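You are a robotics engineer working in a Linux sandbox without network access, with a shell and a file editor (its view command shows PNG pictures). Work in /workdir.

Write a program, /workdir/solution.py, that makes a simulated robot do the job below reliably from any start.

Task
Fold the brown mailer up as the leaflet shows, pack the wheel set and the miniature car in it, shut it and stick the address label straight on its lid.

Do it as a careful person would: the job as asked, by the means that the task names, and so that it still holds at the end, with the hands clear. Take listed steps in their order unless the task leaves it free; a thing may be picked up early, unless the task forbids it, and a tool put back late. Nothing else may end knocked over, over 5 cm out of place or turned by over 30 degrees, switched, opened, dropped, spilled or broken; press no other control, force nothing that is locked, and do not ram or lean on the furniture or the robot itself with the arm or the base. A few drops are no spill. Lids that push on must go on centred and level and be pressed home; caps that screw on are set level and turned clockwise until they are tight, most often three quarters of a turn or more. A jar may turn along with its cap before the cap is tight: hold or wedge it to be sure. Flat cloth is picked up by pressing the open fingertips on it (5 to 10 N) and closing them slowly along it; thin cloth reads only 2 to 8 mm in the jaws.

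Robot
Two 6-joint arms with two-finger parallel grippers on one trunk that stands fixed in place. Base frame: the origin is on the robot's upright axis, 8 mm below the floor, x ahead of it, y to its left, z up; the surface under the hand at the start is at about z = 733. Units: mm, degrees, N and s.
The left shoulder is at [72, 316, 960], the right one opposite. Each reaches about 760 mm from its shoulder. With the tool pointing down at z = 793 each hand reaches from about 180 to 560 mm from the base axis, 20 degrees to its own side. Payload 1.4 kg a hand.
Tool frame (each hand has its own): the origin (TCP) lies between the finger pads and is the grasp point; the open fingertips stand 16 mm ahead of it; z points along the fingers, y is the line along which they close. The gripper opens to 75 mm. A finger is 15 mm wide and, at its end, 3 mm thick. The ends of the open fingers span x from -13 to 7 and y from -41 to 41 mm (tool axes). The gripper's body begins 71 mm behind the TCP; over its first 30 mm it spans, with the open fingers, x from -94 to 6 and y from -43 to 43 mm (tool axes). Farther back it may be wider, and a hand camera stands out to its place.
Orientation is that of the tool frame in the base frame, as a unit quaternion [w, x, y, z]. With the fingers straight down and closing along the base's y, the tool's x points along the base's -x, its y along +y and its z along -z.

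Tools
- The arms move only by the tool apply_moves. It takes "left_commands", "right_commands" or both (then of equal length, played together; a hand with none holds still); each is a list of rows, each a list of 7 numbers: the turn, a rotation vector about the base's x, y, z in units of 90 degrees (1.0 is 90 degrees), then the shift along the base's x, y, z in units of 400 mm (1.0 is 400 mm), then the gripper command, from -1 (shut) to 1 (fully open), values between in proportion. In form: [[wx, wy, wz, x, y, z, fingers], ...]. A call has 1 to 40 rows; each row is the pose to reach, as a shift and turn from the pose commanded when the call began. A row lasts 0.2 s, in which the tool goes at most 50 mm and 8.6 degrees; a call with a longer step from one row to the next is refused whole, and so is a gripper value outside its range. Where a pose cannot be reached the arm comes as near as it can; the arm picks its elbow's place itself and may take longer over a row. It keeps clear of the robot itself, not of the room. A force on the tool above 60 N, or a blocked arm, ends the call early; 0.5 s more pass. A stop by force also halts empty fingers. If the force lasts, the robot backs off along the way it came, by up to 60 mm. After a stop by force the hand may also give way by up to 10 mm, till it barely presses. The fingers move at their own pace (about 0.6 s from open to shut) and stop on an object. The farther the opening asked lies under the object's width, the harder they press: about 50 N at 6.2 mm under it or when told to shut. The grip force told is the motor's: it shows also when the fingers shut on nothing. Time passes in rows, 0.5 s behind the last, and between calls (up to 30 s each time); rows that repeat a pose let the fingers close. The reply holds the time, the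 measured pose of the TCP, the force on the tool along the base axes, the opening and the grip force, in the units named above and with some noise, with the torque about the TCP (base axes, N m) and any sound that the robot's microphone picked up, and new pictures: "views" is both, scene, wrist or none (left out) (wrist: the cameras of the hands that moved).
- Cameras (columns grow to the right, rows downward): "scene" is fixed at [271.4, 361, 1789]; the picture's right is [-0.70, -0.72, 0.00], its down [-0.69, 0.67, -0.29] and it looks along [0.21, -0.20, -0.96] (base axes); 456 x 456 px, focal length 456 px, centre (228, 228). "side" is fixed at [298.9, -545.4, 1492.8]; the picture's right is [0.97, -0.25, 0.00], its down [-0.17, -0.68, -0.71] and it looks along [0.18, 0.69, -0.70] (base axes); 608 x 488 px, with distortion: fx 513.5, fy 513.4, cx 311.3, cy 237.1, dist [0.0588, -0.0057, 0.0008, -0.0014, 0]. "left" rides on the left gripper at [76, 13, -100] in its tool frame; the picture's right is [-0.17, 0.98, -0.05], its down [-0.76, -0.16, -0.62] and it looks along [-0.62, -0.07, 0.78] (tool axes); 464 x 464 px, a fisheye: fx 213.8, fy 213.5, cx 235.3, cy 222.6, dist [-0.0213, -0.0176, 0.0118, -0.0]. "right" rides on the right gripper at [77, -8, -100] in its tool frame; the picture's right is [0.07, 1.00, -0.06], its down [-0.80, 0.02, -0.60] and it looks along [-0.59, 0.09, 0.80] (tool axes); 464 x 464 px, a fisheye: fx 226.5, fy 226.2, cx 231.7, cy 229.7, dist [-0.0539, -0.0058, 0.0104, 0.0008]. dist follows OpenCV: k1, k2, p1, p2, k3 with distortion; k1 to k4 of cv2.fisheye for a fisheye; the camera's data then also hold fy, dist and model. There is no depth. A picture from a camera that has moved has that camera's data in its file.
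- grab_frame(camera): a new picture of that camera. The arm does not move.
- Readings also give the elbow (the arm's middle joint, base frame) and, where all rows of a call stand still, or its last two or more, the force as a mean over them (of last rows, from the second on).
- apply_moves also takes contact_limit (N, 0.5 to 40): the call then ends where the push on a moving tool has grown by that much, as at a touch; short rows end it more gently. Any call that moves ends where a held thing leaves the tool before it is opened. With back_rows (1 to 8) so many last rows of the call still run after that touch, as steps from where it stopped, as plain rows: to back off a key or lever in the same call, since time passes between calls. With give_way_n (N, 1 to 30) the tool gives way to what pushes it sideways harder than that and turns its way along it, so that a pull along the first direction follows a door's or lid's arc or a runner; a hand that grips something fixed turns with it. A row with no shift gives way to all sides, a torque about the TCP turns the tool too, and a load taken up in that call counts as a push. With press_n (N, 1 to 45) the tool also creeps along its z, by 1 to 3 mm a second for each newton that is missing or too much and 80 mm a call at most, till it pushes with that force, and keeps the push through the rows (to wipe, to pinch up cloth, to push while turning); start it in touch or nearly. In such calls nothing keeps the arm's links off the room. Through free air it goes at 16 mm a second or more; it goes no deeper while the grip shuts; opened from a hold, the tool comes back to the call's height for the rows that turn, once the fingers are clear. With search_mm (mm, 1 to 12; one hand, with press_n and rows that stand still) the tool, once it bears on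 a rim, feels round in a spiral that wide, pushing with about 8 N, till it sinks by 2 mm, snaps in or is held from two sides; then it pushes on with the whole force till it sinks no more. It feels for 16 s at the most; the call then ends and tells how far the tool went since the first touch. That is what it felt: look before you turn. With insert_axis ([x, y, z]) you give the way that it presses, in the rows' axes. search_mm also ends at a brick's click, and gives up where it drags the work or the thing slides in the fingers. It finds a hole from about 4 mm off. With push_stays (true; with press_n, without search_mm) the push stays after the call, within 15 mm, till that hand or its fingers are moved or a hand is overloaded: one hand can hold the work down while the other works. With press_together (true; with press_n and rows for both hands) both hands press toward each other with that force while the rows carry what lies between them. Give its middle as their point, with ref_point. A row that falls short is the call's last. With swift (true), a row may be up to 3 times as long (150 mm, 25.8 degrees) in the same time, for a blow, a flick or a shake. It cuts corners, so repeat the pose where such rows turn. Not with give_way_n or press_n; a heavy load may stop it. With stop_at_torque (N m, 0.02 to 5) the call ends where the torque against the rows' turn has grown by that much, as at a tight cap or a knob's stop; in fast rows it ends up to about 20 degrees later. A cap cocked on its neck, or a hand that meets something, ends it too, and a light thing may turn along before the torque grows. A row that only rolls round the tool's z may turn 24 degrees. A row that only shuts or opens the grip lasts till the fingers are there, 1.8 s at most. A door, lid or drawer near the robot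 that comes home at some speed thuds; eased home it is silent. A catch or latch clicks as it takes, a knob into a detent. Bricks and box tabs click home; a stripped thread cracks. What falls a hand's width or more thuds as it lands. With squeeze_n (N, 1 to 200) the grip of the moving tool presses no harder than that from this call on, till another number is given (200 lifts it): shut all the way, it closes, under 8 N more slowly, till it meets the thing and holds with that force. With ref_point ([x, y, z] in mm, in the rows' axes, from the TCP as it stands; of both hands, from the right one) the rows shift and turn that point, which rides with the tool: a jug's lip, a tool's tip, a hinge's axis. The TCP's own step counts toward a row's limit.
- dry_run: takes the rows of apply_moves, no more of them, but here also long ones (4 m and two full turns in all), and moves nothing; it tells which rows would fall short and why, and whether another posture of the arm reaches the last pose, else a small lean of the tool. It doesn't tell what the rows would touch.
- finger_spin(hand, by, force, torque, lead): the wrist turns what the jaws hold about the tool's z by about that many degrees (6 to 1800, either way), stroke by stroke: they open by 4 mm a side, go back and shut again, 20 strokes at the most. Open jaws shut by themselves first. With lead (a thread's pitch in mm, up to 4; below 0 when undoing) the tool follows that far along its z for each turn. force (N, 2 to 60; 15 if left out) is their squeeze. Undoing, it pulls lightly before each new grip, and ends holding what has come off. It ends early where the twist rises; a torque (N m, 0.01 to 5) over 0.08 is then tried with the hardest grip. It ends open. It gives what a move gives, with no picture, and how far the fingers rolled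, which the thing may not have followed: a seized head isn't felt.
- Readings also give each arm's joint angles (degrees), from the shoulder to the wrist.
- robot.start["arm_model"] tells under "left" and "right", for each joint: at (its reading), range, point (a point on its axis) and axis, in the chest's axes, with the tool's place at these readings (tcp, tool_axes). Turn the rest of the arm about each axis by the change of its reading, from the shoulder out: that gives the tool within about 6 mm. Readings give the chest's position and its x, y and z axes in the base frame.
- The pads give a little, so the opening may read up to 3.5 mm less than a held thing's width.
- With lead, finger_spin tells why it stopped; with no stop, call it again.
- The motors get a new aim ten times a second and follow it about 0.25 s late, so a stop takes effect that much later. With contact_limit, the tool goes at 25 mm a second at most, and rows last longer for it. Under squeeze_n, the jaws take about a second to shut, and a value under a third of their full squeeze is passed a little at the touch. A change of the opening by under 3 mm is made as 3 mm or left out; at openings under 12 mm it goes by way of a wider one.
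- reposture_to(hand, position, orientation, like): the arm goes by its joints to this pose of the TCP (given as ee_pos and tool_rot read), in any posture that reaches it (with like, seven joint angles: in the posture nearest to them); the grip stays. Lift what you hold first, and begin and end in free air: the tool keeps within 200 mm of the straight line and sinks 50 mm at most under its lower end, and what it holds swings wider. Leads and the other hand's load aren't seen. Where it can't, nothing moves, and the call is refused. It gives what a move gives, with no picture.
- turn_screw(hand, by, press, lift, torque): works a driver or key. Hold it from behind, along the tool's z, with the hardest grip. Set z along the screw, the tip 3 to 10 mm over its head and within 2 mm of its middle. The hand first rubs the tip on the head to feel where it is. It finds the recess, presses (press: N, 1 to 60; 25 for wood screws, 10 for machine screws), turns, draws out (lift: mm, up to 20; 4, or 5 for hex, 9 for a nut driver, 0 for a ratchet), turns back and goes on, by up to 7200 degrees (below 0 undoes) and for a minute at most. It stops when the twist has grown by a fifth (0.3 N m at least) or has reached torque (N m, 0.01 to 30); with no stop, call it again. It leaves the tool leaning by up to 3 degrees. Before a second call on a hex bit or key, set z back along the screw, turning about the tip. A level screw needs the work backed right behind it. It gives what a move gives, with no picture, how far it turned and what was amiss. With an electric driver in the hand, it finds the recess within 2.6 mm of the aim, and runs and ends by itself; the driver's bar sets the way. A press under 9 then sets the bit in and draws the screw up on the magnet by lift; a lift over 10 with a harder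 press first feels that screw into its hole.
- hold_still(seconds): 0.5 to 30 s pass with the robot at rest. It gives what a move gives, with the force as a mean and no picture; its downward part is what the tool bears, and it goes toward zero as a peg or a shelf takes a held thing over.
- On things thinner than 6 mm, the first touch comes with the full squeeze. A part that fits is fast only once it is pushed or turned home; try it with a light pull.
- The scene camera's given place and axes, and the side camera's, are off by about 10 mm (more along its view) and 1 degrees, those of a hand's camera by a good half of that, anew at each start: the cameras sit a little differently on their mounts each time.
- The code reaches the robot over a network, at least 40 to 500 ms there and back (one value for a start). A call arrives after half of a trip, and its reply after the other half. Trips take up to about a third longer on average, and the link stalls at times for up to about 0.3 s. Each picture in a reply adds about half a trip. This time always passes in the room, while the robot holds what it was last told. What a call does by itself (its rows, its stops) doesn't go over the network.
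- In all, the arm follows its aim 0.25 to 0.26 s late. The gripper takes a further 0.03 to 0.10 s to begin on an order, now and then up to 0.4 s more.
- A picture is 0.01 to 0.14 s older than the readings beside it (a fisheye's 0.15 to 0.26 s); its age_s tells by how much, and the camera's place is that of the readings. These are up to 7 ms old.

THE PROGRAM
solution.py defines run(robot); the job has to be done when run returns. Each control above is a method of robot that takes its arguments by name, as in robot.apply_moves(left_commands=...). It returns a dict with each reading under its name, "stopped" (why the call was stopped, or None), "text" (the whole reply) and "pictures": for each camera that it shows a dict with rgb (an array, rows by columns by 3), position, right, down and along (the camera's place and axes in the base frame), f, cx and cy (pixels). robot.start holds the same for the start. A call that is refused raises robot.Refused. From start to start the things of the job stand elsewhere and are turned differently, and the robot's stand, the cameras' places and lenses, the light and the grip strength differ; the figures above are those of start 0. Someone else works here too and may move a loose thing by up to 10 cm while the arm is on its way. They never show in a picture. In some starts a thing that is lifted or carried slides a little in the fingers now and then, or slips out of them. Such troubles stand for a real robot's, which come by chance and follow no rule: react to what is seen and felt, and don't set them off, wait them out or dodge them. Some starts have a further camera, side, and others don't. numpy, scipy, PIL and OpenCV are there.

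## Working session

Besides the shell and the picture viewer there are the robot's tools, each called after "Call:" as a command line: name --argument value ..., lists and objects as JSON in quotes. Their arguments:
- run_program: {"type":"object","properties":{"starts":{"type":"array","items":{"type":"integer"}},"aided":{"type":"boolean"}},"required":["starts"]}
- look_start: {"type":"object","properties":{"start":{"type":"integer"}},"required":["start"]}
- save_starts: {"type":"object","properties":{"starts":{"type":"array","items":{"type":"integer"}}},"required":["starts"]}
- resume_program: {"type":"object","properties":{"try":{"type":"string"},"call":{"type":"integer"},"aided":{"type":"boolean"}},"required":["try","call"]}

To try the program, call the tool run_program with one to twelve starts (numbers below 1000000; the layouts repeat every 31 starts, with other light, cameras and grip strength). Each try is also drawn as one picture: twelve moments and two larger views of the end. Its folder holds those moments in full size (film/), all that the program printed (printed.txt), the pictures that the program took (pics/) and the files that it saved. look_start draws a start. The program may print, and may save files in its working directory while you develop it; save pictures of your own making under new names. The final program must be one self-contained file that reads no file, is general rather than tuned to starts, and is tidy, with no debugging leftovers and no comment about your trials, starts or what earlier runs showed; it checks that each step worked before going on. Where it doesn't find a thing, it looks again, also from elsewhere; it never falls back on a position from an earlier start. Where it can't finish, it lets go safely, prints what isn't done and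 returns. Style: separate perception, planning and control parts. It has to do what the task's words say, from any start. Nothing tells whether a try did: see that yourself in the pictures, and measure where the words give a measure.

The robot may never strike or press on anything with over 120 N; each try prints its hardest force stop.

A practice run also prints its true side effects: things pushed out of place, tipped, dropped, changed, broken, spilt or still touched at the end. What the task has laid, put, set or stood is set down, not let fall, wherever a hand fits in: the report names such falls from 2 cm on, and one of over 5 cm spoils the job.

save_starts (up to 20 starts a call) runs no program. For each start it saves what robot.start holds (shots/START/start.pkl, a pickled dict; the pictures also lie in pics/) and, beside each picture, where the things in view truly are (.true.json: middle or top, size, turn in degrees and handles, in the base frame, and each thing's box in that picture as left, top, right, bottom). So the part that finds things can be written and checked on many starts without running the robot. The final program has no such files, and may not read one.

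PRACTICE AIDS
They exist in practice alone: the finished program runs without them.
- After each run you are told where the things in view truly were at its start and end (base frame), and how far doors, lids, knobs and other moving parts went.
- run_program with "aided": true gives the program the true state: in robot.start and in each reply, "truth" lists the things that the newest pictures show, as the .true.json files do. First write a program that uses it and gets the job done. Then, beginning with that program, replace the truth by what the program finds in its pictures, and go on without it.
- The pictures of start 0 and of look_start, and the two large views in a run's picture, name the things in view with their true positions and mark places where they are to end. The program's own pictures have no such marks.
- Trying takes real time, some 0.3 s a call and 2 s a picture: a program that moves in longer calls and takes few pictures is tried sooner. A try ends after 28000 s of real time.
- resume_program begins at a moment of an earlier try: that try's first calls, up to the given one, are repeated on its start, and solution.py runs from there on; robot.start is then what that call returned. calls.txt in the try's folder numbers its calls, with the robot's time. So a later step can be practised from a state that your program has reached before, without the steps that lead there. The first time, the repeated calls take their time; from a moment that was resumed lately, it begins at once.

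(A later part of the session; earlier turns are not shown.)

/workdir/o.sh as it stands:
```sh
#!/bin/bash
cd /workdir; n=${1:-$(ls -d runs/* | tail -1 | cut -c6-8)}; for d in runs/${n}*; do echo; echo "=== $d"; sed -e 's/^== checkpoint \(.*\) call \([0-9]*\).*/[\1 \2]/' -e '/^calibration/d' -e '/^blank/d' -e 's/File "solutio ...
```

```bash
cd /workdir && cat src/54_goods.py src/60_control.py src/46_site.py
```

```text
# =====================================================================================================
# Planning: the goods and the label
# =====================================================================================================

PACKING_LEAN, GRASP_HEIGHT = 30.0, 7.0
PACKING_PLACES = {WHEEL_SET: 24.0, CAR: -34.0}


class Grasp:
    """The left fingers across a good, leaning along it toward the camera's side."""

    def __init__(self, good, yaw, lean, roll=0.0):
        self.lean, self.opening = lean, min(OPEN, good.size[1] + 28)
        tip = pointing((-3, 0, GRASP_HEIGHT + abs(sin(roll)) * self.opening / 3), X, (lean, 0))
        self.hold = Pose(tip.p, turn(roll * X) @ tip.R)
        self.pose = level_pose(*good.pose.p, yaw) @ self.hold


def plan_grasp(arm, good, others, reserve):
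    """The squarest grasp that the arm reaches with room for the fingers, one that leans enough for packing first; or None."""
    options = [(abs(lean - PACKING_LEAN) + 100 * (lean < PACKING_LEAN) + abs(skew) + 2 * abs(roll), good.pose.yaw + flip + skew, lean, roll)
               for lean, flip, skew, roll in product((0, 10, 20, 30, 36, 42, 48), (0, 180), (0, -8, 8, -16, 16), (0, -5, 5, -10, 10))]
    for _, *angles in sorted(options):
        grasp = Grasp(good, *angles)
        if min(arm.reserves(grasp.pose.shifted(w * Z)).min() for w in (0, 50)) > reserve:
            for grasp.opening in (grasp.opening, good.size[1] + 14):
                if all(other.distance(grasp.pose @ gripper_hull(grasp.opening)).min() > 2 for other in others):
                    return grasp
    return None


def take_good(grasp):
    return [Move(LEFT, [Step(grasp.pose.shifted(60 * Z), grasp.opening)], FAST), Move(LEFT, [grasp.pose], BRISK, rest=1),
            Move(LEFT, [Step(grasp.pose, 0)], rest=5, squeeze_n=20)]


def lower_good(path, goal):
    return [Move(LEFT, path, BRISK, carrying=True), Move(LEFT, [goal.shifted(2 * Z)], rest=1, carrying=True),
            Move(LEFT, [Step(goal, 0, -3 * Z)], rest=1)]


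def leave_good(pose, width):
    return [Move(LEFT, [Step(pose.shifted(2 * Z), min(OPEN, width + 12))], rest=3, snap=True, squeeze_n=FULL_SQUEEZE),
            Move(LEFT, [pose.shifted(50 * Z), pose.shifted(85 * Z)], BRISK)]


def packing_pose(u, grasp):
    return level_pose(u, 1.3 * (grasp.lean - PACKING_LEAN) - 4, CARD, -90) @ grasp.hold


def way_into_box(start, inside):
    """In the box's frame: from before the box over its front wall, from elsewhere round its left end and over the end wall."""
    u, v, _ = start.p
    if u > -170 and v < 0:
        out, over = [(u, v, 100)], [(u / 2, -80, 100)]
    else:
        out, over = [(min(u, -230), v, 40)] if v > 0 else [], [(-210, -10, 60), (-160, -15, 92)]
    over += [(inside.p[0], -15, 92), inside.p + 45 * Z]
    return [start.shifted(33 * Z), *[Pose(point, start.R) for point in out], *[Pose(point, inside.R) for point in over]]


def rake(good):
    """Draws a good that lies too far off for a grasp toward the left shoulder."""
    homeward = unit((arm_foot(LEFT) - good.pose.p) * (1, 1, 0))
    behind = np.max((good.pose.p - good.footprint()) @ homeward)
    tip = pointing(good.pose.p - (behind + 24) * homeward + 6 * Z, np.cross(homeward, Z), 50 * homeward)
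    return [Move(LEFT, [Step(tip.shifted(45 * Z), 0)], FAST), Move(LEFT, [tip, tip.shifted(110 * homeward)]),
            Move(LEFT, [tip.shifted(100 * homeward + 60 * Z)], BRISK)]


LABEL_PLACE = Pose((0, 0, 63))
PINCH_POINT = vec(0, -27, 0)
LABEL_VIEWS = [pointing((-76 * cos(side), 9 - 76 * sin(side), w), (cos(side), sin(side))) for w in (170, 200, 235) for side in (-90, -127, -50)]


class Pinch:
    """The right fingers on the label's free end: the camera on one side, the hand swung aside in the plane of the jaws.

    Its moves are given in the frame of the label as it lies flat, on the feeder or on the lid.
    """

    def __init__(self, side, swing, tilt):
        self.tilt, self.lowest = tilt, 12 + 0.3 * max(side * swing, 0)
        self.awkwardness = abs(swing) / 3 + tilt / 2 - 2 * side
        self.hold = pointing(PINCH_POINT, side * X, (0, -90)) @ Pose(R=turn(side * swing * Y))

    @staticmethod
    def label_at(v, w, tilt):
        return Pose((0, v, w), turn(-tilt * X)) @ Pose(-PINCH_POINT)

    def at(self, v, w, tilt, grip=0.0):
        """The lower fingertip at this place."""
        return Step(self.label_at(v, w, tilt) @ self.hold.shifted(grip / 2 * Z), grip)

    def peel(self):
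        """The lower finger comes up from under the overhang, so that the label bends and isn't pushed end on."""
        under = 4 + 12 * sin(self.tilt) / cos(self.tilt)
        wide = (under + 9) / cos(self.tilt)
        return [Move(RIGHT, [self.at(-38, 40, self.tilt, wide)], FAST), Move(RIGHT, [self.at(-46, 5, self.tilt, wide)], BRISK),
                Move(RIGHT, [self.at(v, -under, self.tilt, wide) for v in (-44, -28)], rest=1),
                Move(RIGHT, [self.at(-16 - 10 * cos(self.tilt), 10 * sin(self.tilt), self.tilt)], CREEP, rest=4, squeeze_n=FULL_SQUEEZE),
                Move(RIGHT, [self.at(-28, 55, self.tilt)], CREEP), Move(RIGHT, [self.at(-28, 95, self.tilt)])]

    def show(self):
        return [Move(RIGHT, [self.at(-15, 62, 32)], BRISK, rest=4)]

    def lay(self):
        path = [self.at(PINCH_POINT[1] + w ** 2 / 120, w, 27 + w / 8) for w in np.linspace(42, self.lowest, 4)]
        return [Move(RIGHT, path, rest=1)]

    def leave(self):
        path = [self.at(PINCH_POINT[1] + self.lowest ** 2 / 120 - back, self.lowest, 28, 8) for back in (0, 24)]
        return [Move(RIGHT, path[:1], rest=3), Move(RIGHT, path[1:], CREEP), Move(RIGHT, [path[1].pose.shifted((130, 10, 50))], BRISK)]

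    def correct(self, seen):
        """Takes in where the label is seen while it is shown; gives how far it sat askew in the fingers."""
        aside, ahead, *_, skew = difference(self.shown, seen)
        self.hold = level_pose(aside, ahead, 0, skew).inverse() @ self.hold
        return abs(skew)

    shown = label_at(-15, 62, 36)


def plan_pinch(arm, label, places):
    """The squarest pinch that the arm reaches on the feeder and at one of the places where the label may have to go."""
    def lack(moves, frame):
        return max(JOINT_RESERVE + 2 - min(arm.reserves(frame @ step.pose).min() for move in moves for step in move.steps), 0)

    def cost(pinch):
        return pinch.awkwardness + 5 * (lack(pinch.peel()[1:-1], label) + min(lack(pinch.lay() + pinch.leave()[:2], place) for place in places))

    return min((Pinch(*values) for values in product((1, -1), range(-60, 61, 10), (32, 40, 48, 55))), key=cost)


def press_label(u, v, lean):
    def at(w, force=0.0):
        return Step(pointing((u, v, w), NEAR_SIDE, (lean, 0)), 0, -force * Z)

    return [Move(LEFT, [at(18)], BRISK), Move(LEFT, [at(0), at(0, 8)], rest=2), Move(LEFT, [at(0), at(18)], BRISK)]


PIN_LABEL = press_label(0, 28, -25)[:2]
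SMOOTH_LABEL = [move for u, v in ((0, 33), (0, 20), (0, 7), (0, -7), (0, -20), (0, -33), (20, -33), (20, 0), (20, 33), (-20, 33), (-20, 0), (-20, -33))
                for move in press_label(u, v, -15)]


# =====================================================================================================
# Control
# =====================================================================================================

ROW_TIME, MAX_ROWS, ROW_LIMITS = 0.2, 40, (49.0, 8.2)


class Hand:
    """One arm: what it was told and what it reads. Poses are those of the point between the fingertips."""

    def __init__(self, name, reply):
        self.name = name
        self.errors = ArmErrors(name)
        self.heading, self.torque = np.zeros(6), np.zeros(6)
        self.read(reply)
        self.halt(Step(self.reading, min(self.width, OPEN)))
        self.in_doubt = False

    def read(self, reply):
        w, x, y, z = reply[self.name + '_tool_rot']
        self.reading = Pose(reply[self.name + '_ee_pos'], Rotation.from_quat([x, y, z, w]).as_matrix())
        self.q = arm_joints(self.name, self.reading.p, self.reading.R)
        self.width = reply[self.name + '_grip_width']
        self.force = np.array(reply[self.name + '_contact_force'])

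    def halt(self, command):
        """A path has ended early, at this command; the next one begins where the fingers are."""
        self.command, self.step, self.torque, self.in_doubt = command.pose, command, np.zeros(6), True
        self.recalibrate(self.errors)

    def recalibrate(self, errors):
        self.errors = errors
        self.step = Step(self.tip, self.step.grip)
        self.aimed_q = self.errors.true_joints(self.aim)

    @property
    def aim(self):
        return self.step.pose

    @property
    def loaded_q(self):
        return self.q - JOINT_GIVE * self.torque

    @property
    def tip(self):
        return self.errors.true_tcp(self.loaded_q, self.heading) @ Pose(TCP_TO_TIP)

    def halfway(self, start, goal):
        """The middle of a wide turn, on the side on which the wrist can make it."""
        step = start.toward(goal, 0.5)
        q = sum(self.errors.true_joints(self.errors.within_reach(end.pose)) for end in (start, goal)) / 2
        return Step(Pose(step.pose.p, arm_chain(self.name, q)[0].R), step.grip)

    def command_for(self, step, strength=LASTING_STRENGTH):
        """The TCP pose to ask for: each joint is led by its friction and by the torque that the push needs.

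        The push is eased where the motors would be overtaxed or the pose that is asked for would lie in the robot's body.
        """
        q = self.errors.true_joints(self.errors.within_reach(step.pose))
        self.heading, self.aimed_q = np.clip(self.heading + (q - self.aimed_q) / 0.4, -1, 1), q
        torque = push_torques(self.name, q, step.pose @ (0, 0, -step.behind), step.push)
        q = q - self.errors.joint_errors(gravity_torques(self.name, q), self.heading) + JOINT_FRICTION * self.heading
        for share in np.linspace(1, 0, 21) / max(np.max(np.abs(torque) / strength), 1):
            self.step, self.torque = step, share * torque
            self.command = arm_chain(self.name, q + self.torque * (JOINT_GIVE + 1 / JOINT_STIFFNESS))[0]
            if not torque.any() or reserves(self.name, self.command.p, self.command.R)[-1] > 0.6:
                break
        return Step(self.command, step.grip)


class Arms:
    """Plays fingertip paths on one or both arms."""

    def __init__(self, robot):
        self.robot, self.sounds = robot, ''
        self.hands = {name: Hand(name, robot.start) for name in HANDS}

    def __getitem__(self, name):
        return self.hands[name]

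    def move(self, paths, speed=BRISK, rest=0, snap=False, strength=LASTING_STRENGTH, **options):
        """paths: for each hand a list of steps or poses; the lists are played in step."""
        for name in paths if snap else ():
            last = self[name].step
            self[name].step = Step(last.pose, paths[name][0].grip, last.push, last.behind)
        origin = {name: Step(hand.command, hand.step.grip) for name, hand in self.hands.items()}
        try:
            goals = [{name: self[name].command_for(steps[name], strength) for name in paths} for steps in self.sample(paths, speed, rest)]
            return self.follow(origin, goals, **options)
        except (self.robot.Refused, Mishap) as error:
            for name, hand in self.hands.items():
                hand.halt(origin[name])
            raise Mishap(str(error))

    def follow(self, origin, goals, views=None, carrying=False, **options):
        """Plays commands call by call and keeps `origin` at the last one that the robot took.

        The path goes on after a row that falls a little short, and after card has slipped through the fingers.
        """
        setbacks = 0
        while goals:
            goals = self.within_limits(origin, goals)
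            pictures = {'views': views} if views and len(goals) <= MAX_ROWS else {}
            reply = self.robot.apply_moves(**self.rows(origin, goals[:MAX_ROWS]), **options, **pictures)
            self.take(reply)
            stopped, short = reply['stopped'], re.search(r'(\w+) hand out of reach.*short by ([\d.]+)', reply['text'])
            early = re.search(r'row (\d+)', stopped or short[0]) if stopped or short else None
            done = min(int(early[1]) if early else MAX_ROWS, len(goals))
            before = ([dict(origin)] + goals)[done - 1]
            origin.update(goals[done - 1])
            goals = [{**origin, **goal} for goal in goals[done - 1:]] if stopped else goals[done:]
            setbacks += bool(early)
            if stopped:
                origin.update({name: Step(self[name].reading, step.grip) for name, step in origin.items()})
                if carrying or 'left the tool' not in stopped or setbacks > 12:
                    raise Mishap(stopped)
            elif short:
                name, missing = short[1], float(short[2])
                origin[name] = origin[name].toward(before[name], missing / max(origin[name].pose.gap(before[name].pose)[0], missing, 1))
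                self[name].in_doubt = True
                if missing > 20 or setbacks > 12:
                    raise Mishap(short[0])
        return reply

    def can_reach(self, name, pose):
        """Whether a hand gets there past the robot's body and the other arm."""
        hand = copy(self[name])
        origin = {name: Step(hand.command, hand.step.grip)}
        with suppress(self.robot.Refused, Mishap):
            return 'short by' not in self.robot.dry_run(**self.rows(origin, [{name: hand.command_for(Step(pose, 0))}]))['text']
        return False

    @staticmethod
    def within_limits(origin, goals):
        rows = [origin]
        for goal in goals:
            last = rows[-1]
            count = 1 + int(max(max(np.divide(last[name].pose.gap(goal[name].pose), ROW_LIMITS)) for name in goal))
            rows += [{name: last[name].toward(goal[name], k / count) for name in goal} for k in range(1, count + 1)]
        return rows[1:]

    def sample(self, paths, speed, rest):
        now = {name: self[name].step for name in paths}
        rows = []
        for index in range(max(map(len, paths.values()))):
            goal = dict(now)
            for name, path in paths.items():
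                if index < len(path):
                    step = path[index] if isinstance(path[index], Step) else Step(path[index])
                    goal[name] = Step(step.pose, now[name].grip if step.grip is None else step.grip, step.push, step.behind)
            if max(now[name].pose.gap(goal[name].pose)[1] for name in paths) > 100:
                halfway = {name: self[name].halfway(now[name], goal[name]) for name in paths}
                rows += self.stretch(now, halfway, speed)
                now = halfway
            rows += self.stretch(now, goal, speed)
            now = goal
        return rows + rows[-1:] * rest

    @staticmethod
    def stretch(start, goal, speed):
        limits = (speed * ROW_TIME, min(7.0, speed * ROW_TIME * 0.6), 5.0)
        sizes = [(*start[name].pose.gap(goal[name].pose), np.linalg.norm(goal[name].push - start[name].push)) for name in goal]
        count = max(1, int(np.ceil(np.divide(sizes, limits).max() - 1e-6)))
        return [{name: start[name].toward(goal[name], k / count) for name in goal} for k in range(1, count + 1)]

    @staticmethod
    def rows(origin, commands):
        def row(start, step):
            return np.r_[turn_vector(step.pose.R @ start.R.T) / 90, (step.pose.p - start.p) / 400,
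                         np.clip(2 * step.grip / OPEN - 1, -1, 1)].tolist()

        return {name + '_commands': [row(origin[name].pose, steps[name]) for steps in commands] for name in commands[0]}

    def take(self, reply):
        self.sounds += ''.join(re.findall('heard.*', reply['text']))
        for hand in self.hands.values():
            hand.read(reply)
            hand.in_doubt |= bool(reply['stopped'])

    def settle(self, name):
        """After a stop the commanded pose is known only roughly; in free air it can be set anew."""
        hand = self[name]
        if hand.in_doubt:
            x, y, z, w = Rotation.from_matrix(hand.command.R).as_quat()
            with suppress(self.robot.Refused):
                reply = self.robot.reposture_to(hand=name, position=hand.command.p.tolist(), orientation=[w, x, y, z])
                hand.in_doubt = False
                self.take(reply)


# =====================================================================================================
# Perception: the table, the label feeder and the goods
# =====================================================================================================

def top_view(pictures, palettes, grid):
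    """Tint and light against the table's at the points of a level grid, as most pictures show them; nan where none does."""
    layers = []
    for picture in pictures:
        palette, pixels = palettes[picture.hand], picture.project(grid)
        layer = sample(np.dstack([picture.tint - palette.table, picture.light - palette.table_light(picture)]), pixels)
        layers.append(np.ma.masked_array(layer, np.repeat(sample(picture.clear, pixels)[..., None] < 0.99, 3, axis=2)))
    return np.ma.median(np.ma.stack(layers), axis=0).filled(np.nan)


def edge_strengths(view):
    """For each row of a top view, how clearly the colour changes across it all along."""
    change = np.linalg.norm(view[4:] + view[3:-1] - view[1:-3] - view[:-4], axis=2) / 2
    strengths = np.nansum(ramp(change, 0.03, 0.18), axis=1) / np.maximum(np.isfinite(change).sum(axis=1), 0.7 * view.shape[1])
    return np.pad(strengths, 2)


def first_edge(strengths, step):
    """Distance to the first clear edge."""
    first = np.argmax(strengths >= 0.7 * strengths.max())
    return step * (first + np.argmax(cv2.blur(strengths[:, None], (1, 3))[first:first + 3]))


def find_table(pictures, palettes, blank, feeder):
    """The near edge, the left edge and the foot of the leaflet are the first long lines round the blank."""
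    step, middle, found = 4.0, 170, []
    grid = level_grid(level_pose(*blank.pose.p, 0), middle * step, middle * step, step)
    view = top_view(pictures, palettes, grid)
    view[(cKDTree(np.vstack(blank.rims())).query(grid, distance_upper_bound=20)[0] < 20) | (grid[..., 0] < BODY[0][1][0])] = np.nan
    for yaw in np.arange(-30, 30.1, 1.0):
        turned = cv2.warpAffine(view, cv2.getRotationMatrix2D((middle, middle), -yaw, 1), view.shape[:2], flags=cv2.INTER_NEAREST)
        edges = [edge_strengths(strip) for strip in (turned[middle:middle - 90:-1, middle - 110:middle + 100],
                                                     turned[middle:middle + 130, middle - 45:middle + 45],
                                                     turned[middle - 20:middle + 60, middle:].swapaxes(0, 1))]
        found.append((sum(cv2.blur(edge[:, None], (1, 3)).max() for edge in edges), yaw, [first_edge(edge, step) for edge in edges]))
    _, yaw, (near, far, left) = max(found)
    return Table(level_pose(*blank.pose.p, yaw) @ Pose((-near, left, 0)), near + far, feeder)


def rectangle(frame, size, half, step):
    """A template that is one inside a rectangle."""
    local = frame.inverse() @ level_grid(Pose(), half, half, step)
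    return np.prod(ramp(np.abs(local[..., :2]) - np.array(size[:2]) / 2, step / 2, -step / 2), axis=2)


def search_feeder(pictures, palettes, near, radius):
    """The feeder, a dark square with the light label over its front edge, and how well that shape fits (1 at best)."""
    step = 4.0
    grid = level_grid(level_pose(near[0], near[1], near[2] + FEEDER_SIZE[2], 0), radius, radius, step)
    view = top_view(pictures, palettes, grid)
    brown = ramp(view[..., :2].sum(axis=2), 0.1, 0.3) * ramp(view[..., 2], -0.1, -0.3)
    dark = np.nan_to_num((2 * ramp(view[..., 2], -0.3, -0.8) - 1) * (1 - brown))

    def template_at(yaw):
        frame = level_pose(0, 0, 0, yaw)
        label = rectangle(frame @ Pose(LABEL_ON_FEEDER), LABEL_SIZE, 112, step)
        return (1 - label) * (2 * rectangle(frame, FEEDER_SIZE, 112, step) - rectangle(frame, FEEDER_SIZE + 20, 112, step)) - 2 * label

    score, cell, yaw = best_match(dark, template_at, range(-165, -14, 3))
    return Block(level_pose(*grid[cell][:2], near[2], yaw), FEEDER_SIZE), score / np.abs(template_at(yaw)).sum()


def fit_label(picture, pose):
    """The label's pose near a guess and in the same plane, and the share of its outline that shows."""
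    corners = np.array([(x, y, 0) for x, y in ((-1, -1), (1, -1), (1, 1), (-1, 1))]) * (*LABEL_SIZE / 2, 0)
    _, outline, tangents = trace(corners)
    paper = cv2.morphologyEx(cv2.GaussianBlur(picture.rgb[..., 2], (0, 0), 0.7), cv2.MORPH_CLOSE, np.ones((5, 5)))

    def across(trial, gap):
        return picture.at(paper, trial @ (outline + gap * np.cross(tangents, Z) * vec(-1, 1)[:, None, None]))

    changes = [vec(6 * x, 6 * y, 0, 0, 0, 6 * yaw) for x, y, yaw in product((-1, 0, 1), repeat=3)]
    for scale in np.repeat((1, 0.5, 0.25, 0.12, 0.06), 2):
        pose = max((nudged(pose, scale * change) for change in changes), key=lambda trial: np.sum((1, -1) @ across(trial, 1 + 6 * scale)))
    inside, outside = across(pose, 2.5)
    return pose, np.mean(outside < 0.7 * inside)


def find_good(name, picture, palette, table, near, radius):
    """The blue wheel set or the red car, if this picture shows it whole within a radius of a point; else None."""
    step = 1.5
    grid = level_grid(level_pose(near[0], near[1], near[2] + 0.7 * GOODS_HEIGHT, 0), radius, radius, step)
    seen = (picture.at(picture.clear, grid) > 0.99) & (table.margin(grid) > -25) & (table.feeder.distance(grid) > 30)
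    tint = picture.at(picture.tint - palette.table, grid)
    bare = seen & (np.abs(tint).max(axis=2) < 0.14)
    colour = seen * good_colour(name, tint - (np.median(tint[bare], axis=0) if bare.any() else 0), palette)
    mask = cv2.morphologyEx(cv2.medianBlur((colour > 0.5).astype(np.uint8), 3), cv2.MORPH_CLOSE, np.ones((9, 9)))
    inner, found = cv2.erode(seen.astype(np.uint8), np.ones((5, 5)), borderValue=0), []
    for outline in cv2.findContours(cv2.medianBlur(mask, 5), cv2.RETR_EXTERNAL, cv2.CHAIN_APPROX_NONE)[0]:
        columns, rows = outline[:, 0].T
        middle, (length, width), yaw = cv2.minAreaRect(grid[rows, columns, :2].astype(np.float32))
        if length < width:
            length, width, yaw = width, length, yaw + 90
        good = Block(level_pose(*middle, near[2], yaw), (length, width, GOODS_HEIGHT))
        if 50 < length < 110 and 16 < width < 75 and inner[rows, columns].all():
            found.append((np.percentile(colour[good.distance(grid) < 0], 75), good))
    strength, good = max(found, key=lambda entry: entry[0], default=(0, None))
    return good if strength > 0.8 else None


def find_inside(name, picture, palette, mailer):
    """Where along the box a good's colour shows over its floor, or None."""
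    step = 2.0
    grid = level_grid(Pose(GOODS_HEIGHT * Z), HALF_LENGTH - 8, HALF_DEPTH, step)
    colour = good_colour(name, picture.at(picture.tint - palette.table, mailer.pose @ grid), palette)
    shown = grid[colour * picture.at(picture.clear, mailer.pose @ grid) > 0.8]
    return shown[:, 0].mean() if len(shown) * step ** 2 > 300 else None


def good_colour(name, tint, palette):
    """How strongly tints, given against the table's, show a good's colour: one is typical, a half is its outline."""
    red, yellow = np.moveaxis(tint, 2, 0)
    if name == WHEEL_SET:
        return np.minimum(-red / 0.12, -(red + yellow) / 0.46)
    return (red - (palette.card - palette.table)[0]) / 0.5
```

```bash
cd /workdir && cat src/56_stations.py src/dev.py; cat tools/pp.py tools/tc.py; ./o.sh 086 | cut -c1-200
```

```text
# =====================================================================================================
# Planning: where on the table each part of the work is done, and how the flat blank gets there
# =====================================================================================================

FLAT_OUTLINE = np.vstack(Mailer(Pose()).rims())
BALANCE_POINT = vec(0, 55, 0)
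BEHIND_THE_LID = level_grid(Pose((0, 150, 0)), 110, 100, 20).reshape(-1, 3)


class Workload:
    """What a series of moves asks of the mailer's place: reach, free room, and table under it."""

    LANES = vec(-100, -20, 60, 140, 220)

    def __init__(self, moves, shapes, x, y, yaw):
        self.usual = level_pose(x, y, USUAL_TABLE_HEIGHT, yaw)
        self.tcps = [{hand: self.poses(hand, moves, level_pose(x, lane, USUAL_TABLE_HEIGHT, yaw)) for hand in HANDS} for lane in self.LANES]
        steps = [step for move in moves for step in move.steps]
        hull = np.vstack([step.pose @ np.vstack([gripper_hull(step.grip or 0), CAMERA_HULL]) for step in steps]
                         + [rim for angles in shapes for rim in Mailer(Pose(), angles).rims()])
        self.hull = 10 * np.unique(np.round(hull / 10), axis=0)
        self.feet = np.array([step.pose @ (0, side * (step.grip or 0) / 2, 0) for step in steps for side in (-1, 1)
                              if step.pose.p[2] < 10 and step.push[2] < -1] + [(u, v, 0) for u in (-70, 70) for v in (-50, 50)])

    @staticmethod
    def poses(hand, moves, place):
        """Where the TCP will be, and where it has to be sent for the soft arm to give each push."""
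        def led(step):
            q = arm_joints(hand, step.pose @ -TCP_TO_TIP, step.pose.R)
            torques = push_torques(hand, q, step.pose @ (0, 0, -step.behind), step.push)
            return place.inverse() @ arm_chain(hand, q + torques * (JOINT_GIVE + 1 / JOINT_STIFFNESS))[0]

        steps = [step for move in moves if move.hand == hand and move.options['speed'] < FAST for step in move.steps]
        tcps = [step.pose @ Pose(-TCP_TO_TIP) for step in steps] + [led(step.within(place)) for step in steps if step.push.any()]
        return np.array([tcp.p for tcp in tcps]), np.array([tcp.R for tcp in tcps])

    def cost(self, pose, table):
        tcps = self.tcps[np.argmin(np.abs(self.LANES - pose.p[1]))]
        left = np.vstack([reserves(hand, pose @ p, pose.R @ R) for hand, (p, R) in tcps.items()])
        short = np.maximum(7 - left.min(axis=1), 0)
        distance, angle = self.usual.gap(pose)
        lacks = (21 - table.clearance(pose @ self.hull).min(), 20 - table.margin(pose @ self.feet).min(), 8 - 3 * left[:, -1].min())
        return 0.3 * short.max() + 3 * short.mean() + toll(lacks) + (distance / 80) ** 2 + (angle / 12) ** 2


def toll(lacks):
    return sum(np.maximum(lack / 5, 0) ** 2 for lack in lacks)


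def workloads(pinch):
    walls_up = {'front': 90, 'back': 90}
    rolled = {hand: {hand + ' ' + panel: 90 for panel in ('front ear', 'back ear', 'outer', 'top', 'inner')} for hand in HANDS}

    def end_wall(hand):
        return (prise(hand, 'inner') + fold_ear(hand, 'back') + fold_ear(hand, 'front') + roll_end_wall(hand, True)
                + square_end_wall(hand) + press_end_wall(hand, 44))

    walls = (prise(LEFT, 'flap') + prise(RIGHT, 'front') + HOLD_FOR_LID + take_flap() + swing_lid() + set_back_wall(1)
             + HOLD_FOR_FRONT_WALL + set_front_wall(1) + GRIP_FOR_TURNING)
    packing = [packing_pose(u, Grasp(Block(Pose(), (75, 50, 20)), 0, PACKING_LEAN)) for u in PACKING_PLACES.values()]
    packing = ([Move(LEFT, packing)] + crease_flap(0, 0)
               + [move for hand in HANDS for move in HOLD_BY_FRONT_WALL[hand] + crease_wing(hand)])
    label = [Move(move.hand, [step.within(LABEL_PLACE) for step in move.steps]) for move in pinch.lay() + PIN_LABEL + pinch.leave()[:2]]
    box = {**walls_up, **rolled[LEFT], **rolled[RIGHT]}
    return {'long walls': Workload(walls, [{}], 400, 0, CROSSWISE),
            LEFT: Workload(GRIP_FOR_TURNING + HOLD_FOR_EARS + HOLD_FOR_ROLLING + end_wall(LEFT) + draw_walls_in(LEFT), [walls_up], 420, 0, FACING),
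            RIGHT: Workload(HOLD_BY_LEFT_WALL + end_wall(RIGHT), [{**walls_up, **rolled[LEFT]}], 420, 20, FACING),
            'packing': Workload(packing, [box], 420, 20, FACING),
            'closing': Workload(GRIP_FOR_TURNING + HOLD_BY_RIGHT_RIM + tuck_flap_in(0, 65) + press_lid() + label, [box], 440, 20, FACING)}


def plan_stations(loads, table):
    """A pose of the mailer for each workload; one that follows another keeps its pose unless a shift pays."""
    places = list(product(range(380, 511, 10), range(-120, 221, 20), range(-20, 31, 10)))
    poses = {name: [level_pose(x, y, table.pose.p[2], load.usual.yaw + skew) for x, y, skew in places] for name, load in loads.items()}
    costs = {name: np.array([load.cost(pose, table) for pose in poses[name]]) for name, load in loads.items()}
    first, *later = loads
    groupings = [np.split(np.array(later, object), 1 + np.flatnonzero(shifts)) for shifts in product((0, 1), repeat=len(later) - 1)]
    best = min(groupings, key=lambda groups: sum(3 + sum(costs[name] for name in group).min() for group in groups))
    return {name: poses[name][np.argmin(sum(costs[member] for member in group))] for group in [[first]] + best for name in group}


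class Cage:
    """Two facing nooks of the flat blank; with a fingertip in each, it has to follow the hands."""

    def __init__(self, left, right, risk):
        self.nooks, self.risk = {LEFT: left, RIGHT: right}, risk

    @staticmethod
    def stance(hand, tips):
        """For fingertips at these places: the way to the shoulder, the camera's side, and the lean toward the shoulder.

        The hand leans no more than its reach asks for, since a fingertip that is pushed ahead digs into the table.
        """
        homeward = (arm_foot(hand) - tips) * (1, 1, 0)
        return unit(homeward), SIDE[hand] * np.cross(unit(homeward), Z), np.interp(np.linalg.norm(homeward, axis=-1), [480, 680], [-10, 40])

    def step(self, hand, blank, w, gap=1.0, down=0.0):
        """The fingertip's edge stays level where the hand leans, or it would ride up onto the card."""
        nook = self.nooks[hand]
        homeward, outward, lean = self.stance(hand, blank @ nook)
        axes = pointing(Z, outward, lean * homeward).R
        tip = nook + np.sign(nook) * (gap + np.abs(blank.R.T @ axes) @ (7, 2.4, 0)) + w * Z
        return Step(Pose(blank @ tip, axes), 0, -down * Z)

    def tolls(self, placed, table):
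        """By how much the hands lack reach, room or table under them, for each pose of the blank."""
        lacks, arms = [], []
        for hand, nook in self.nooks.items():
            tips = placed(nook + 12 * np.sign(nook))
            homeward, _, lean = self.stance(hand, tips)
            reach = np.linalg.norm((tips - arm_foot(hand))[..., :2], axis=-1)
            lacks += [(reach - 560) / 20, reach - 640, 240 - reach, 245 - tips[..., 0], 24 - table.margin(tips), 35 - table.clearance(tips)]
            lacks += [15 - table.clearance(tips + (1.2 * lean[..., None] + side) * homeward) for side in (-66, 66)]
            arms.append([tips + share * (arm_foot(hand) - tips) * (1, 1, 0) for share in (0, 0.2, 0.4)])
        lacks.append((235 - np.min([np.linalg.norm(left - right, axis=-1) for left, right in product(*arms)], axis=0)) / 2)
        return self.risk + toll(lacks)


def cages():
    ear_and_wall, ear_and_wing, wing_and_flap = vec(135, HALF_DEPTH, 0), vec(102, 115, 0), vec(WING_HINGE, 210, 0)
    return [Cage(*(nook * (end, 1, 1), ear_and_wall * (-end, -1, 1))[::order], risk)
            for nook, risk in ((ear_and_wall, 0), (wing_and_flap, 1), (ear_and_wing, 1)) for end in (-1, 1) for order in (1, -1)]


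def plan_strokes(start, goal, table):
    """Cages, each with a stretch of poses, that slide the flat blank to its goal past the feeder and without tipping it."""
    new_grip, all_cages = 12.0, cages()
    dx, dy, turned = np.meshgrid(np.arange(-200, 241, 20), np.arange(-320, 341, 20), np.arange(0, 360, 6), indexing='ij')
    x, y, yaw = goal.p[0] + dx, goal.p[1] + dy, goal.yaw + turned

    def placed(point):
        spots = x + 1j * y + np.exp(1j * np.radians(yaw)) * complex(*point[:2])
        return np.stack([spots.real, spots.imag, np.full(x.shape, start.p[2])], axis=-1)

    room = np.min([table.clearance(placed(point)) for point in FLAT_OUTLINE if np.hypot(*point[:2]) > 110], axis=0)
    tolls = 1 + np.hypot(dx, dy) / 300 + toll([20 - room, 60 - table.margin(placed(BALANCE_POINT))])
    tolls = np.array([tolls + cage.tolls(placed, table) for cage in all_cages])
    there = (dx == 0) & (dy == 0) & (turned == 0)
    to_go = np.where(there, tolls, np.inf)
    for _ in range(90):
        to_go = np.minimum(to_go, tolls + minimum_filter(np.minimum(to_go, to_go.min(axis=0) + tolls + new_grip), (1, 3, 3, 3),
                                                         mode=3 * ['nearest'] + ['wrap']))
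    cell = np.unravel_index(np.argmin(np.hypot(x - start.p[0], y - start.p[1]) + np.abs(wrap(yaw - start.yaw))), x.shape)
    strokes, pose = [], start
    while not there[cell]:
        cage, poses = np.argmin([costs[cell] for costs in to_go]), [pose]
        onward = np.minimum(to_go[cage], to_go.min(axis=0) + tolls[cage] + new_grip)
        while onward[cell] == to_go[cage][cell] and not there[cell]:
            near = np.ravel_multi_index(np.add(cell, list(product((0, -1, 1), repeat=3))).T, x.shape, ('clip', 'clip', 'wrap'))
            cell = np.unravel_index(near[np.argmin(onward.flat[near])], x.shape)
            pose = level_pose(x[cell], y[cell], start.p[2], yaw[cell])
            poses.append(pose)
        strokes.append((all_cages[cage], poses))
    return strokes


def plan_parking(arm, good, others, swept, table, grasp=None):
    """The nearest free place where a good can be set down and taken up again, with its length toward the left shoulder."""
    spots = level_grid(level_pose(450, 300, table.pose.p[2], 0), 250, 450, 10).reshape(-1, 3)
    homeward = (arm_foot(LEFT) - spots) * (1, 1, 0)
    reach, along = np.linalg.norm(homeward, axis=1), unit(homeward)
    outline = spots + [x * along + y * np.cross(Z, along) for x, y in list(product((-1, 0, 1), repeat=2)) * good.size[:2] / 2]
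    room = np.min([*swept.query(outline[..., :2])[0] - 20, *table.margin(outline) - 15, table.clearance(spots) - 70, 610 - reach, reach - 290]
                  + [other.distance(spots) - 80 for other in others], axis=0)
    order = np.argsort(0.03 * np.linalg.norm(spots - good.pose.p, axis=1) - np.minimum(room, 15))
    places = (level_pose(*spots[index], bearing(along[index])) for index in order)
    holds = [option.hold for option in (grasp, Grasp(good, 0, PACKING_LEAN)) if option]
    return Block(next(place for place in places if min(arm.reserves(place @ hold).min() for hold in holds) > JOINT_RESERVE + 2), good.size)

# ---- practice harness -------------------------------------------------------------------------------
import pickle, os, sys, time, io, contextlib, traceback
np.set_printoptions(precision=1, suppress=True, linewidth=220)
SHORT={'back wall':'B','front wall':'F','lid':'lid','tuck flap':'flap'}
for _n,_s in (('left','l'),('right','r')):
    SHORT.update({_n+' back ear':_s+'be',_n+' front ear':_s+'fe',_n+' outer wall':_s+'O',_n+' wall top':_s+'T',_n+' inner wall':_s+'I',_n+' lid wing':_s+'W'})
def truth_of(reply):
    T={t['name']:t for t in reply.get('truth',[])}
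    ang={SHORT[n[13:]]:t['now'] for n,t in T.items() if 'now' in t and n[13:] in SHORT}
    return T,ang
def truth_line(reply):
    T,ang=truth_of(reply); m=T.get('brown mailer')
    return ('box %s %.0f t%d '%([int(x) for x in m['centre']],m['yaw'],m.get('tilt',0)) if m else '')+' '.join('%s=%.0f'%(k,ang[k]) for k in SHORT.values() if abs(ang.get(k,0))>=1)
class Tap:
    def __init__(s,robot):
        s._r=robot; s.said=''; s.when=0; s.start=robot.start; s.Refused=robot.Refused; s.n=0; s.last=s.moved=robot.start; s.nmoved=0; s.f=open('calls.pkl','wb'); pickle.dump(('start',{},robot.start),s.f)
    def __getattr__(s,name):
        def call(**kw):
            r=getattr(s._r,name)(**kw); s.n+=1; s.last=r
            if 'left_ee_pos' in r: s.moved=r; s.nmoved=s.n
            pickle.dump((name,kw,r),s.f); s.f.flush()
            extra=[l for l in r['text'].split('\n') if not l.startswith(('t:','left_','right_','chest','left joints allow','right joints allow','taken','stops so far'))]
            if extra and name!='dry_run' and not (extra[0][:30]==s.said and s.n<s.when+4): print('#%d'%s.n,re.sub(r', approached as far as the arm can: row \d+|the arm would |; the commanded pose.*','','; '.join(extra))[:120])
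            if extra: s.said,s.when=extra[0][:30],s.n
            return r
        return call
def harness(body):
    def run(robot):
        with open('out.txt','w',buffering=1) as f, contextlib.redirect_stdout(f):
            try: body(Tap(robot))
            except Exception: print(*[l.strip()[:150] for l in traceback.format_exc(limit=-3,chain=False).split('\n')[1:] if l.strip(' ~^') and not l.startswith('    ')],sep=' | ')
    return run
def offline(arms,run):
    cal=pickle.load(open('/workdir/cal_off.pkl','rb'))
    for h in HANDS:
        x=cal[(run,h)]; arms[h].errors=ArmErrors(h,np.r_[x[:6]+x[18:24]*[0,1,1,0,0,0],x[12:18],-x[24:30],x[30:33],x[42:44],x[6:12]]); arms[h].take_reading_as_aim()
def tool(p,x_dir,lean=(0,0,0)):
    x=unit(x_dir); return Pose(p,turn(lean)@np.array([x,np.cross(-Z,x),-Z]).T)
def true_box(reply):
    T,_=truth_of(reply); m=T['brown mailer']; a=[0];b=[m['centre'][0]+1j*m['centre'][1]]
    for k,v in {'back wall':53.5j,'front wall':-53.5j,'left outer wall':-88.3,'right outer wall':88.3}.items():
        t=T.get('brown mailer '+k)
        if t: a.append(v); b.append(t['pivot'][0]+1j*t['pivot'][1])
    a=np.array(a);b=np.array(b); yaw=m['yaw']
    if len(a)>2: yaw+=np.clip(wrap(np.degrees(np.angle(((b-b.mean())*np.conj(a-a.mean())).sum()))-yaw),-.5,.5)*.7
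    c=(b-a*np.exp(1j*np.radians(yaw))).mean()
    return level_pose(c.real,c.imag,(m['centre'][2]+sum(m['foot_top_z']))/3,yaw)

import glob
def _key(r): return '%.2f_%.1f_%.1f'%(r['t'],r['left_ee_pos'][0],r['right_ee_pos'][1])
class _P(pickle.Pickler):
    def persistent_id(s,o): return 'robot' if isinstance(o,Tap) else ('cls:'+o.__name__ if isinstance(o,type) and globals().get(o.__name__) is o and o.__module__==Pose.__module__ else None)
class _U(pickle.Unpickler):
    def persistent_load(s,i): return s.robot if i=='robot' else globals()[i[4:]]
def checkpoint(robot,name,state):
    with open('ck_%s.pkl'%_key(robot.moved),'wb') as f: _P(f).dump((name,robot.nmoved,state))
    print('== checkpoint',name,'call',robot.nmoved,'t=%.0f'%robot.moved['t'])
def restore(robot):
    if robot.start['t']==0: return None,None
    k=np.array(_key(robot.start).split('_'),float); fs=sorted(glob.glob('/workdir/runs/*/ck_*.pkl'))[::-1]
    d=[np.abs((np.array(os.path.basename(f)[3:-4].split('_'),float)-k)).sum() for f in fs]; f=fs[int(np.argmin(d))]
    u=_U(open(f,'rb')); u.robot=robot; name,robot.n,state=u.load(); print('resumed',name,f.split('/')[3],'%.2f'%min(d)); robot.nmoved=robot.n
    return name,state
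def aimed(p,along,x_dir):
    z=unit(along); x=unit(np.asarray(x_dir,float)-z*(z@np.asarray(x_dir,float))); return Pose(p,np.array([x,np.cross(z,x),z]).T)
class Lab:
    def __init__(s,robot):
        s.robot=robot; s.arms=Arms(robot); s.box=true_box(robot.last); s.z=s.box.p[2]; offline(s.arms,'004_start18' if s.z>725 else '004_start8')
    def see(s):
        if 'brown mailer' not in truth_of(s.robot.moved)[0]: return
        b=true_box(s.robot.moved); s.box=level_pose(b.p[0],b.p[1],s.z,b.yaw); s.ang=truth_of(s.robot.moved)[1]
    def mv(s,h,P,speed=SLOW,tag=None,**k):
        paths=P if h is None else {h:P}; out={}
        for g,P in paths.items():
            P=[p if isinstance(p,Step) else Step(p) for p in P]; out[g]=[Step(s.box@p.pose,p.grip,s.box.R@p.push,p.behind) for p in P]
            lean=max(s.arms[g].errors.within_reach(p.pose).gap(p.pose)[1] for p in out[g])
            if lean>3: print('LEAN',g,tag,'%.0f'%lean)
        r=s.arms.move(out,speed,**k)
        if tag: s.show(tag,*paths)
        return r
    def at(s,h): return s.box.inverse()@s.arms[h].aim
    def up(s,h,w,grip=None):
        a=s.at(h); s.mv(h,[a,Step(Pose((a.p[0],a.p[1],w),a.R),grip)],BRISK)
    def show(s,tag,*hs):
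        b=s.box; print('#%d'%s.robot.n,tag,*['%s %s e%s F%s w%.0f'%(h[0],(b.inverse()@s.arms[h].tip.p).round().astype(int),(b.R.T@(s.arms[h].tip.p-s.arms[h].aim.p)).round().astype(int),(-b.R.T@s.arms[h].force).round().astype(int),s.arms[h].width) for h in hs],truth_line(s.robot.moved))
def stages(*S):
    @harness
    def run(robot):
        name,lab=restore(robot); lab=lab or Lab(robot); names=[f.__name__ for f in S]
        for f in S[names.index(name)+1 if name in names else 0:]:
            lab.see(); f(lab); checkpoint(robot,f.__name__,lab)
    return run
exec(open('/workdir/tools/ana.py').read())
C=calls(sys.argv[1]); off=int(os.environ.get('OFF',0)); ims=[]
for a in sys.argv[2:]:
    n=int(a.rstrip('lr'))
    for h,p in C[n-off][2]['pictures'].items():
        if a[-1] not in 'lr' or a[-1]==h[0]: ims.append(cv2.resize(np.ascontiguousarray(p['rgb'][...,::-1]),None,fx=float(os.environ.get('S',1)),fy=float(os.environ.get('S',1))))
cv2.imwrite('/tmp/m.png',mont(ims,int(os.environ.get('C',2))))
exec(open('/workdir/tools/ana.py').read())
C=calls(sys.argv[1]); a,b=map(int,sys.argv[2:4]); J=job(os.environ.get("JOB",sys.argv[1])); off=int(os.environ.get('OFF',0)); last=''
for n in range(a,b+1):
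    name,kw,r=C[n-off]
    if 'left_ee_pos' not in r: continue
    T,ang=truth_of(r); box=J.W@true_box(r) if 'brown mailer' in T else box; s=''
    for h in HANDS:
        H=J.arms[h]; H.read(r); H.torque*=0
        if h+'_commands' in kw or os.environ.get('BOTH'): s+=' %s%s F%s w%.0f'%(h[0].upper() if h+'_commands' in kw else h[0],(box.inverse()@H.tip.p).round().astype(int),(-box.R.T@H.force).round().astype(int),H.width)
    t=truth_line(r).split(); print(n,s,*[x for x in t if x not in last]); last=t

=== runs/086_start63
table [167. 626.1 731.7] 0 456.0 feeder [563. -123.9] -84 stations 390,120,10:21 390,0,-90:1 380,-80,-90:12 410,0,-90:3 400,120,-90:3
[survey 20]
locate_good | locate_good | tries | <run_path>.Failure: the wheel set was not found

=== runs/086_start65
table [272.6 424. 733.7] 5 480.0 feeder [600.7 -323.8] -69 stations 410,40,10:1 440,0,-90:0 440,0,-90:2 440,0,-90:0 400,120,-90:3
[survey 20][slide_blank 74][prise_edges 100][back_wall 128][front_wall 141][left_ears 188]
#201 heard: click, click
[left_wall 207][right_ears 240]
#250 heard: click, click
[right_wall 254][pack 286]
 #299 l[-35 85 149] e[2 -5 10] F[1 4 -3] w2 lW=-5 lid=-20 flap=113 B=85
[crease_lid 339]
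 #356 l[-15 23 134] e[-1 -1 0] F[-1 -1 -3] w48 lid=8 flap=119
 #357 l[-15 -24 73] e[-1 13 11] F[2 1 -5] w46 lid=57 flap=128
 #358 l[-15 -41 74] e[-1 13 2] F[-1 0 -2] w75 lid=71 flap=104
 #359 l[-15 -42 60] e[-2 12 1] F[0 -3 -3] w75 lid=87 flap=93
[shut 366]
label [1.9 -8.2 0. -0. -0. 0.7] 0.8653846153846154
[stick_label 384]
label [-0.7 2.6 0. 0. 0. -0.7] 1.0
[smooth_label 428]
=== runs/086_start67
table [191. 466.3 722. ] 2 480.0 feeder [585.9 -237.5] -87 stations 420,40,0:2 420,0,-90:0 390,100,-80:2 420,-80,-100:2 410,100,-90:3
[survey 20]
 #39 fit 0.50 [4 3 1]
 #60 fit 0.49 [3 1 1]
[slide_blank 85][prise_edges 111][back_wall 139]
#146 right hand out of reach (row 17: meet the other arm; short by 5.0 mm and 1.0 degrees)
 #157 fit 0.59 [-1 -1 0]
[front_wall 157]
 #167 l[-90 -100 102] e[0 0 -1] F[-2 -1 0] w40 F=85 B=79 moved[1 -43 -86] t0
[left_ears 204]
 #237 fit 0.70 [1 -1 0] lT=48(43) lI=66(73)
Backing off: the left hand did not get to its place
#241 stopped in row 4 (left hand): the held thing left the tool
 #254 fit 0.70 [1 0 0] lT=25(20) lI=69(73)
 #286 fit 0.70 [2 0 0] lfe=96(88)
 #287 fit 0.70 [2 -2 0] lfe=97(88)
Backing off: the left hand did not get to its place
#290 stopped in row 4 (left hand): the held thing left the tool
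 #303 fit 0.75 [3 0 0] lT=31(22) lI=65(74)
roll_left_wall | lock_end_wall | tries | <run_path>.Failure: the left end wall does not lock

=== runs/086_start68
table [245.9 424.8 728.1] 4 480.0 feeder [606.8 -324.1] -108 stations 420,40,10:1 430,20,-90:0 430,20,-90:1 430,20,-90:2 410,100,-90:3
[survey 20]
 #32 minia [572. 328.] 180 [75. 28.] err [6.2 -0.3] -2
[slide_blank 82]
 #92 l[0 247 10] e[-1 -3 2] F[-1 0 -8] w70 flap=10 moved[0 -6 0] t0
[prise_edges 108][back_wall 136][front_wall 149][left_ears 196]
#210 heard: click, click
[left_wall 214][right_ears 247]
#257 heard: click, click
[right_wall 268]
 #288 minia [572. 328.] 2 [74. 27.] err [6.1 0.5] -0
[pack 300]
 #313 l[-35 85 149] e[3 -4 10] F[1 4 -2] w2 lW=-6 flap=114 lid=-21 B=85 moved[1 6 -2] t0
[crease_lid 353]
 #370 l[-15 23 134] e[0 0 1] F[0 -2 -4] w48 flap=119 lid=11
 #371 l[-15 -24 73] e[1 9 8] F[1 2 -6] w46 lid=65
[shut 380]
label [1.5 -3. 0. 0. 0. 0.8] 0.8653846153846154
[stick_label 396]
label [-0.7 3. 0. 0. 0. -0.4] 1.0
[smooth_label 440]
=== runs/086_start71
table [329.6 427.7 729.3] -10 492.0 feeder [558.3 -369.4] -66 stations 420,40,10:1 410,0,-90:0 410,0,-90:1 410,0,-90:1 430,160,-80:6
[survey 20]
 #57 fit 0.50 [2 -1 0]
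[slide_blank 99][prise_edges 125][back_wall 153][front_wall 166][left_ears 213]
#236 heard: click, click
[left_wall 242][right_ears 275]
#286 heard: click, click
[right_wall 290][pack 322][crease_lid 375]
 #392 l[-15 23 134] e[-1 0 0] F[0 -1 -2] w48 lid=9 flap=118
 #393 l[-15 -24 73] e[0 12 10] F[2 1 -6] w47 lid=57 flap=125
 #394 l[-15 -41 74] e[0 12 1] F[0 -1 -2] w75 lid=72 flap=103
 #395 l[-15 -42 60] e[0 12 1] F[0 -2 -4] w75 lid=85 flap=94
[shut 402]
label [1.8 -5.1 0. -0. 0. 1.1] 0.8269230769230769
label [-1.8 -0.1 0. 0. 0. 0. ] 0.8269230769230769
[stick_label 421]
label [1.5 1.1 0. 0. 0. 0. ] 1.0
[smooth_label 465]
=== runs/086_start72
table [298.5 406. 720.3] -7 472.0 feeder [571.3 -374.5] -120 stations 420,40,10:1 440,0,-90:0 440,0,-90:1 440,0,-90:0 410,100,-90:3
[survey 20][slide_blank 88][prise_edges 114][back_wall 142]
#149 right hand out of reach (row 17: meet the other arm; short by 6.0 mm and 1.0 degrees)
 #158 fit 0.65 [-1 -2 -1] lfe=-17(-12)
[front_wall 158]
 #189 l[-50 40 16] e[3 9 11] F[2 2 -1] w0 B=72 lbe=165
 #199 fit 0.69 [0 0 0] lfe=95(101)
[left_ears 205]
#231 heard: click, click
[left_wall 239][right_ears 272]
 #282 r[85 30 30] e[-6 0 -2] F[0 -1 1] w16 rT=76 rI=94 moved[0 0 0] t3
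 #283 r[85 30 32] e[-6 1 -3] F[0 -2 2] w15 rI=97 moved[0 0 0] t3
 #284 r[85 30 34] e[-6 0 -5] F[0 -2 3] w14 rI=100 moved[0 0 0] t3
#298 heard: click, click
[right_wall 307][pack 339][crease_lid 392]
 #401 l[-90 -100 102] e[0 0 0] F[0 -1 0] w40 moved[-89 -18 -1] t0
 #409 l[-15 23 134] e[-3 1 -1] F[-1 -4 -3] w46 lid=8 flap=122
 #410 l[-15 -24 73] e[-1 14 10] F[1 1 -5] w46 lid=57 flap=129
 #411 l[-15 -41 74] e[0 15 3] F[0 0 -3] w75 lid=68 flap=105
 #412 l[-15 -42 60] e[-1 13 2] F[-1 -3 -4] w75 lid=84 flap=96
 #413 l[-15 -42 60] e[-4 12 -4] F[0 1 -16] w75 lid=91 flap=88
[shut 419]
peel_label | locate_label | tries | <run_path>.Failure: there is no label on the feeder
```

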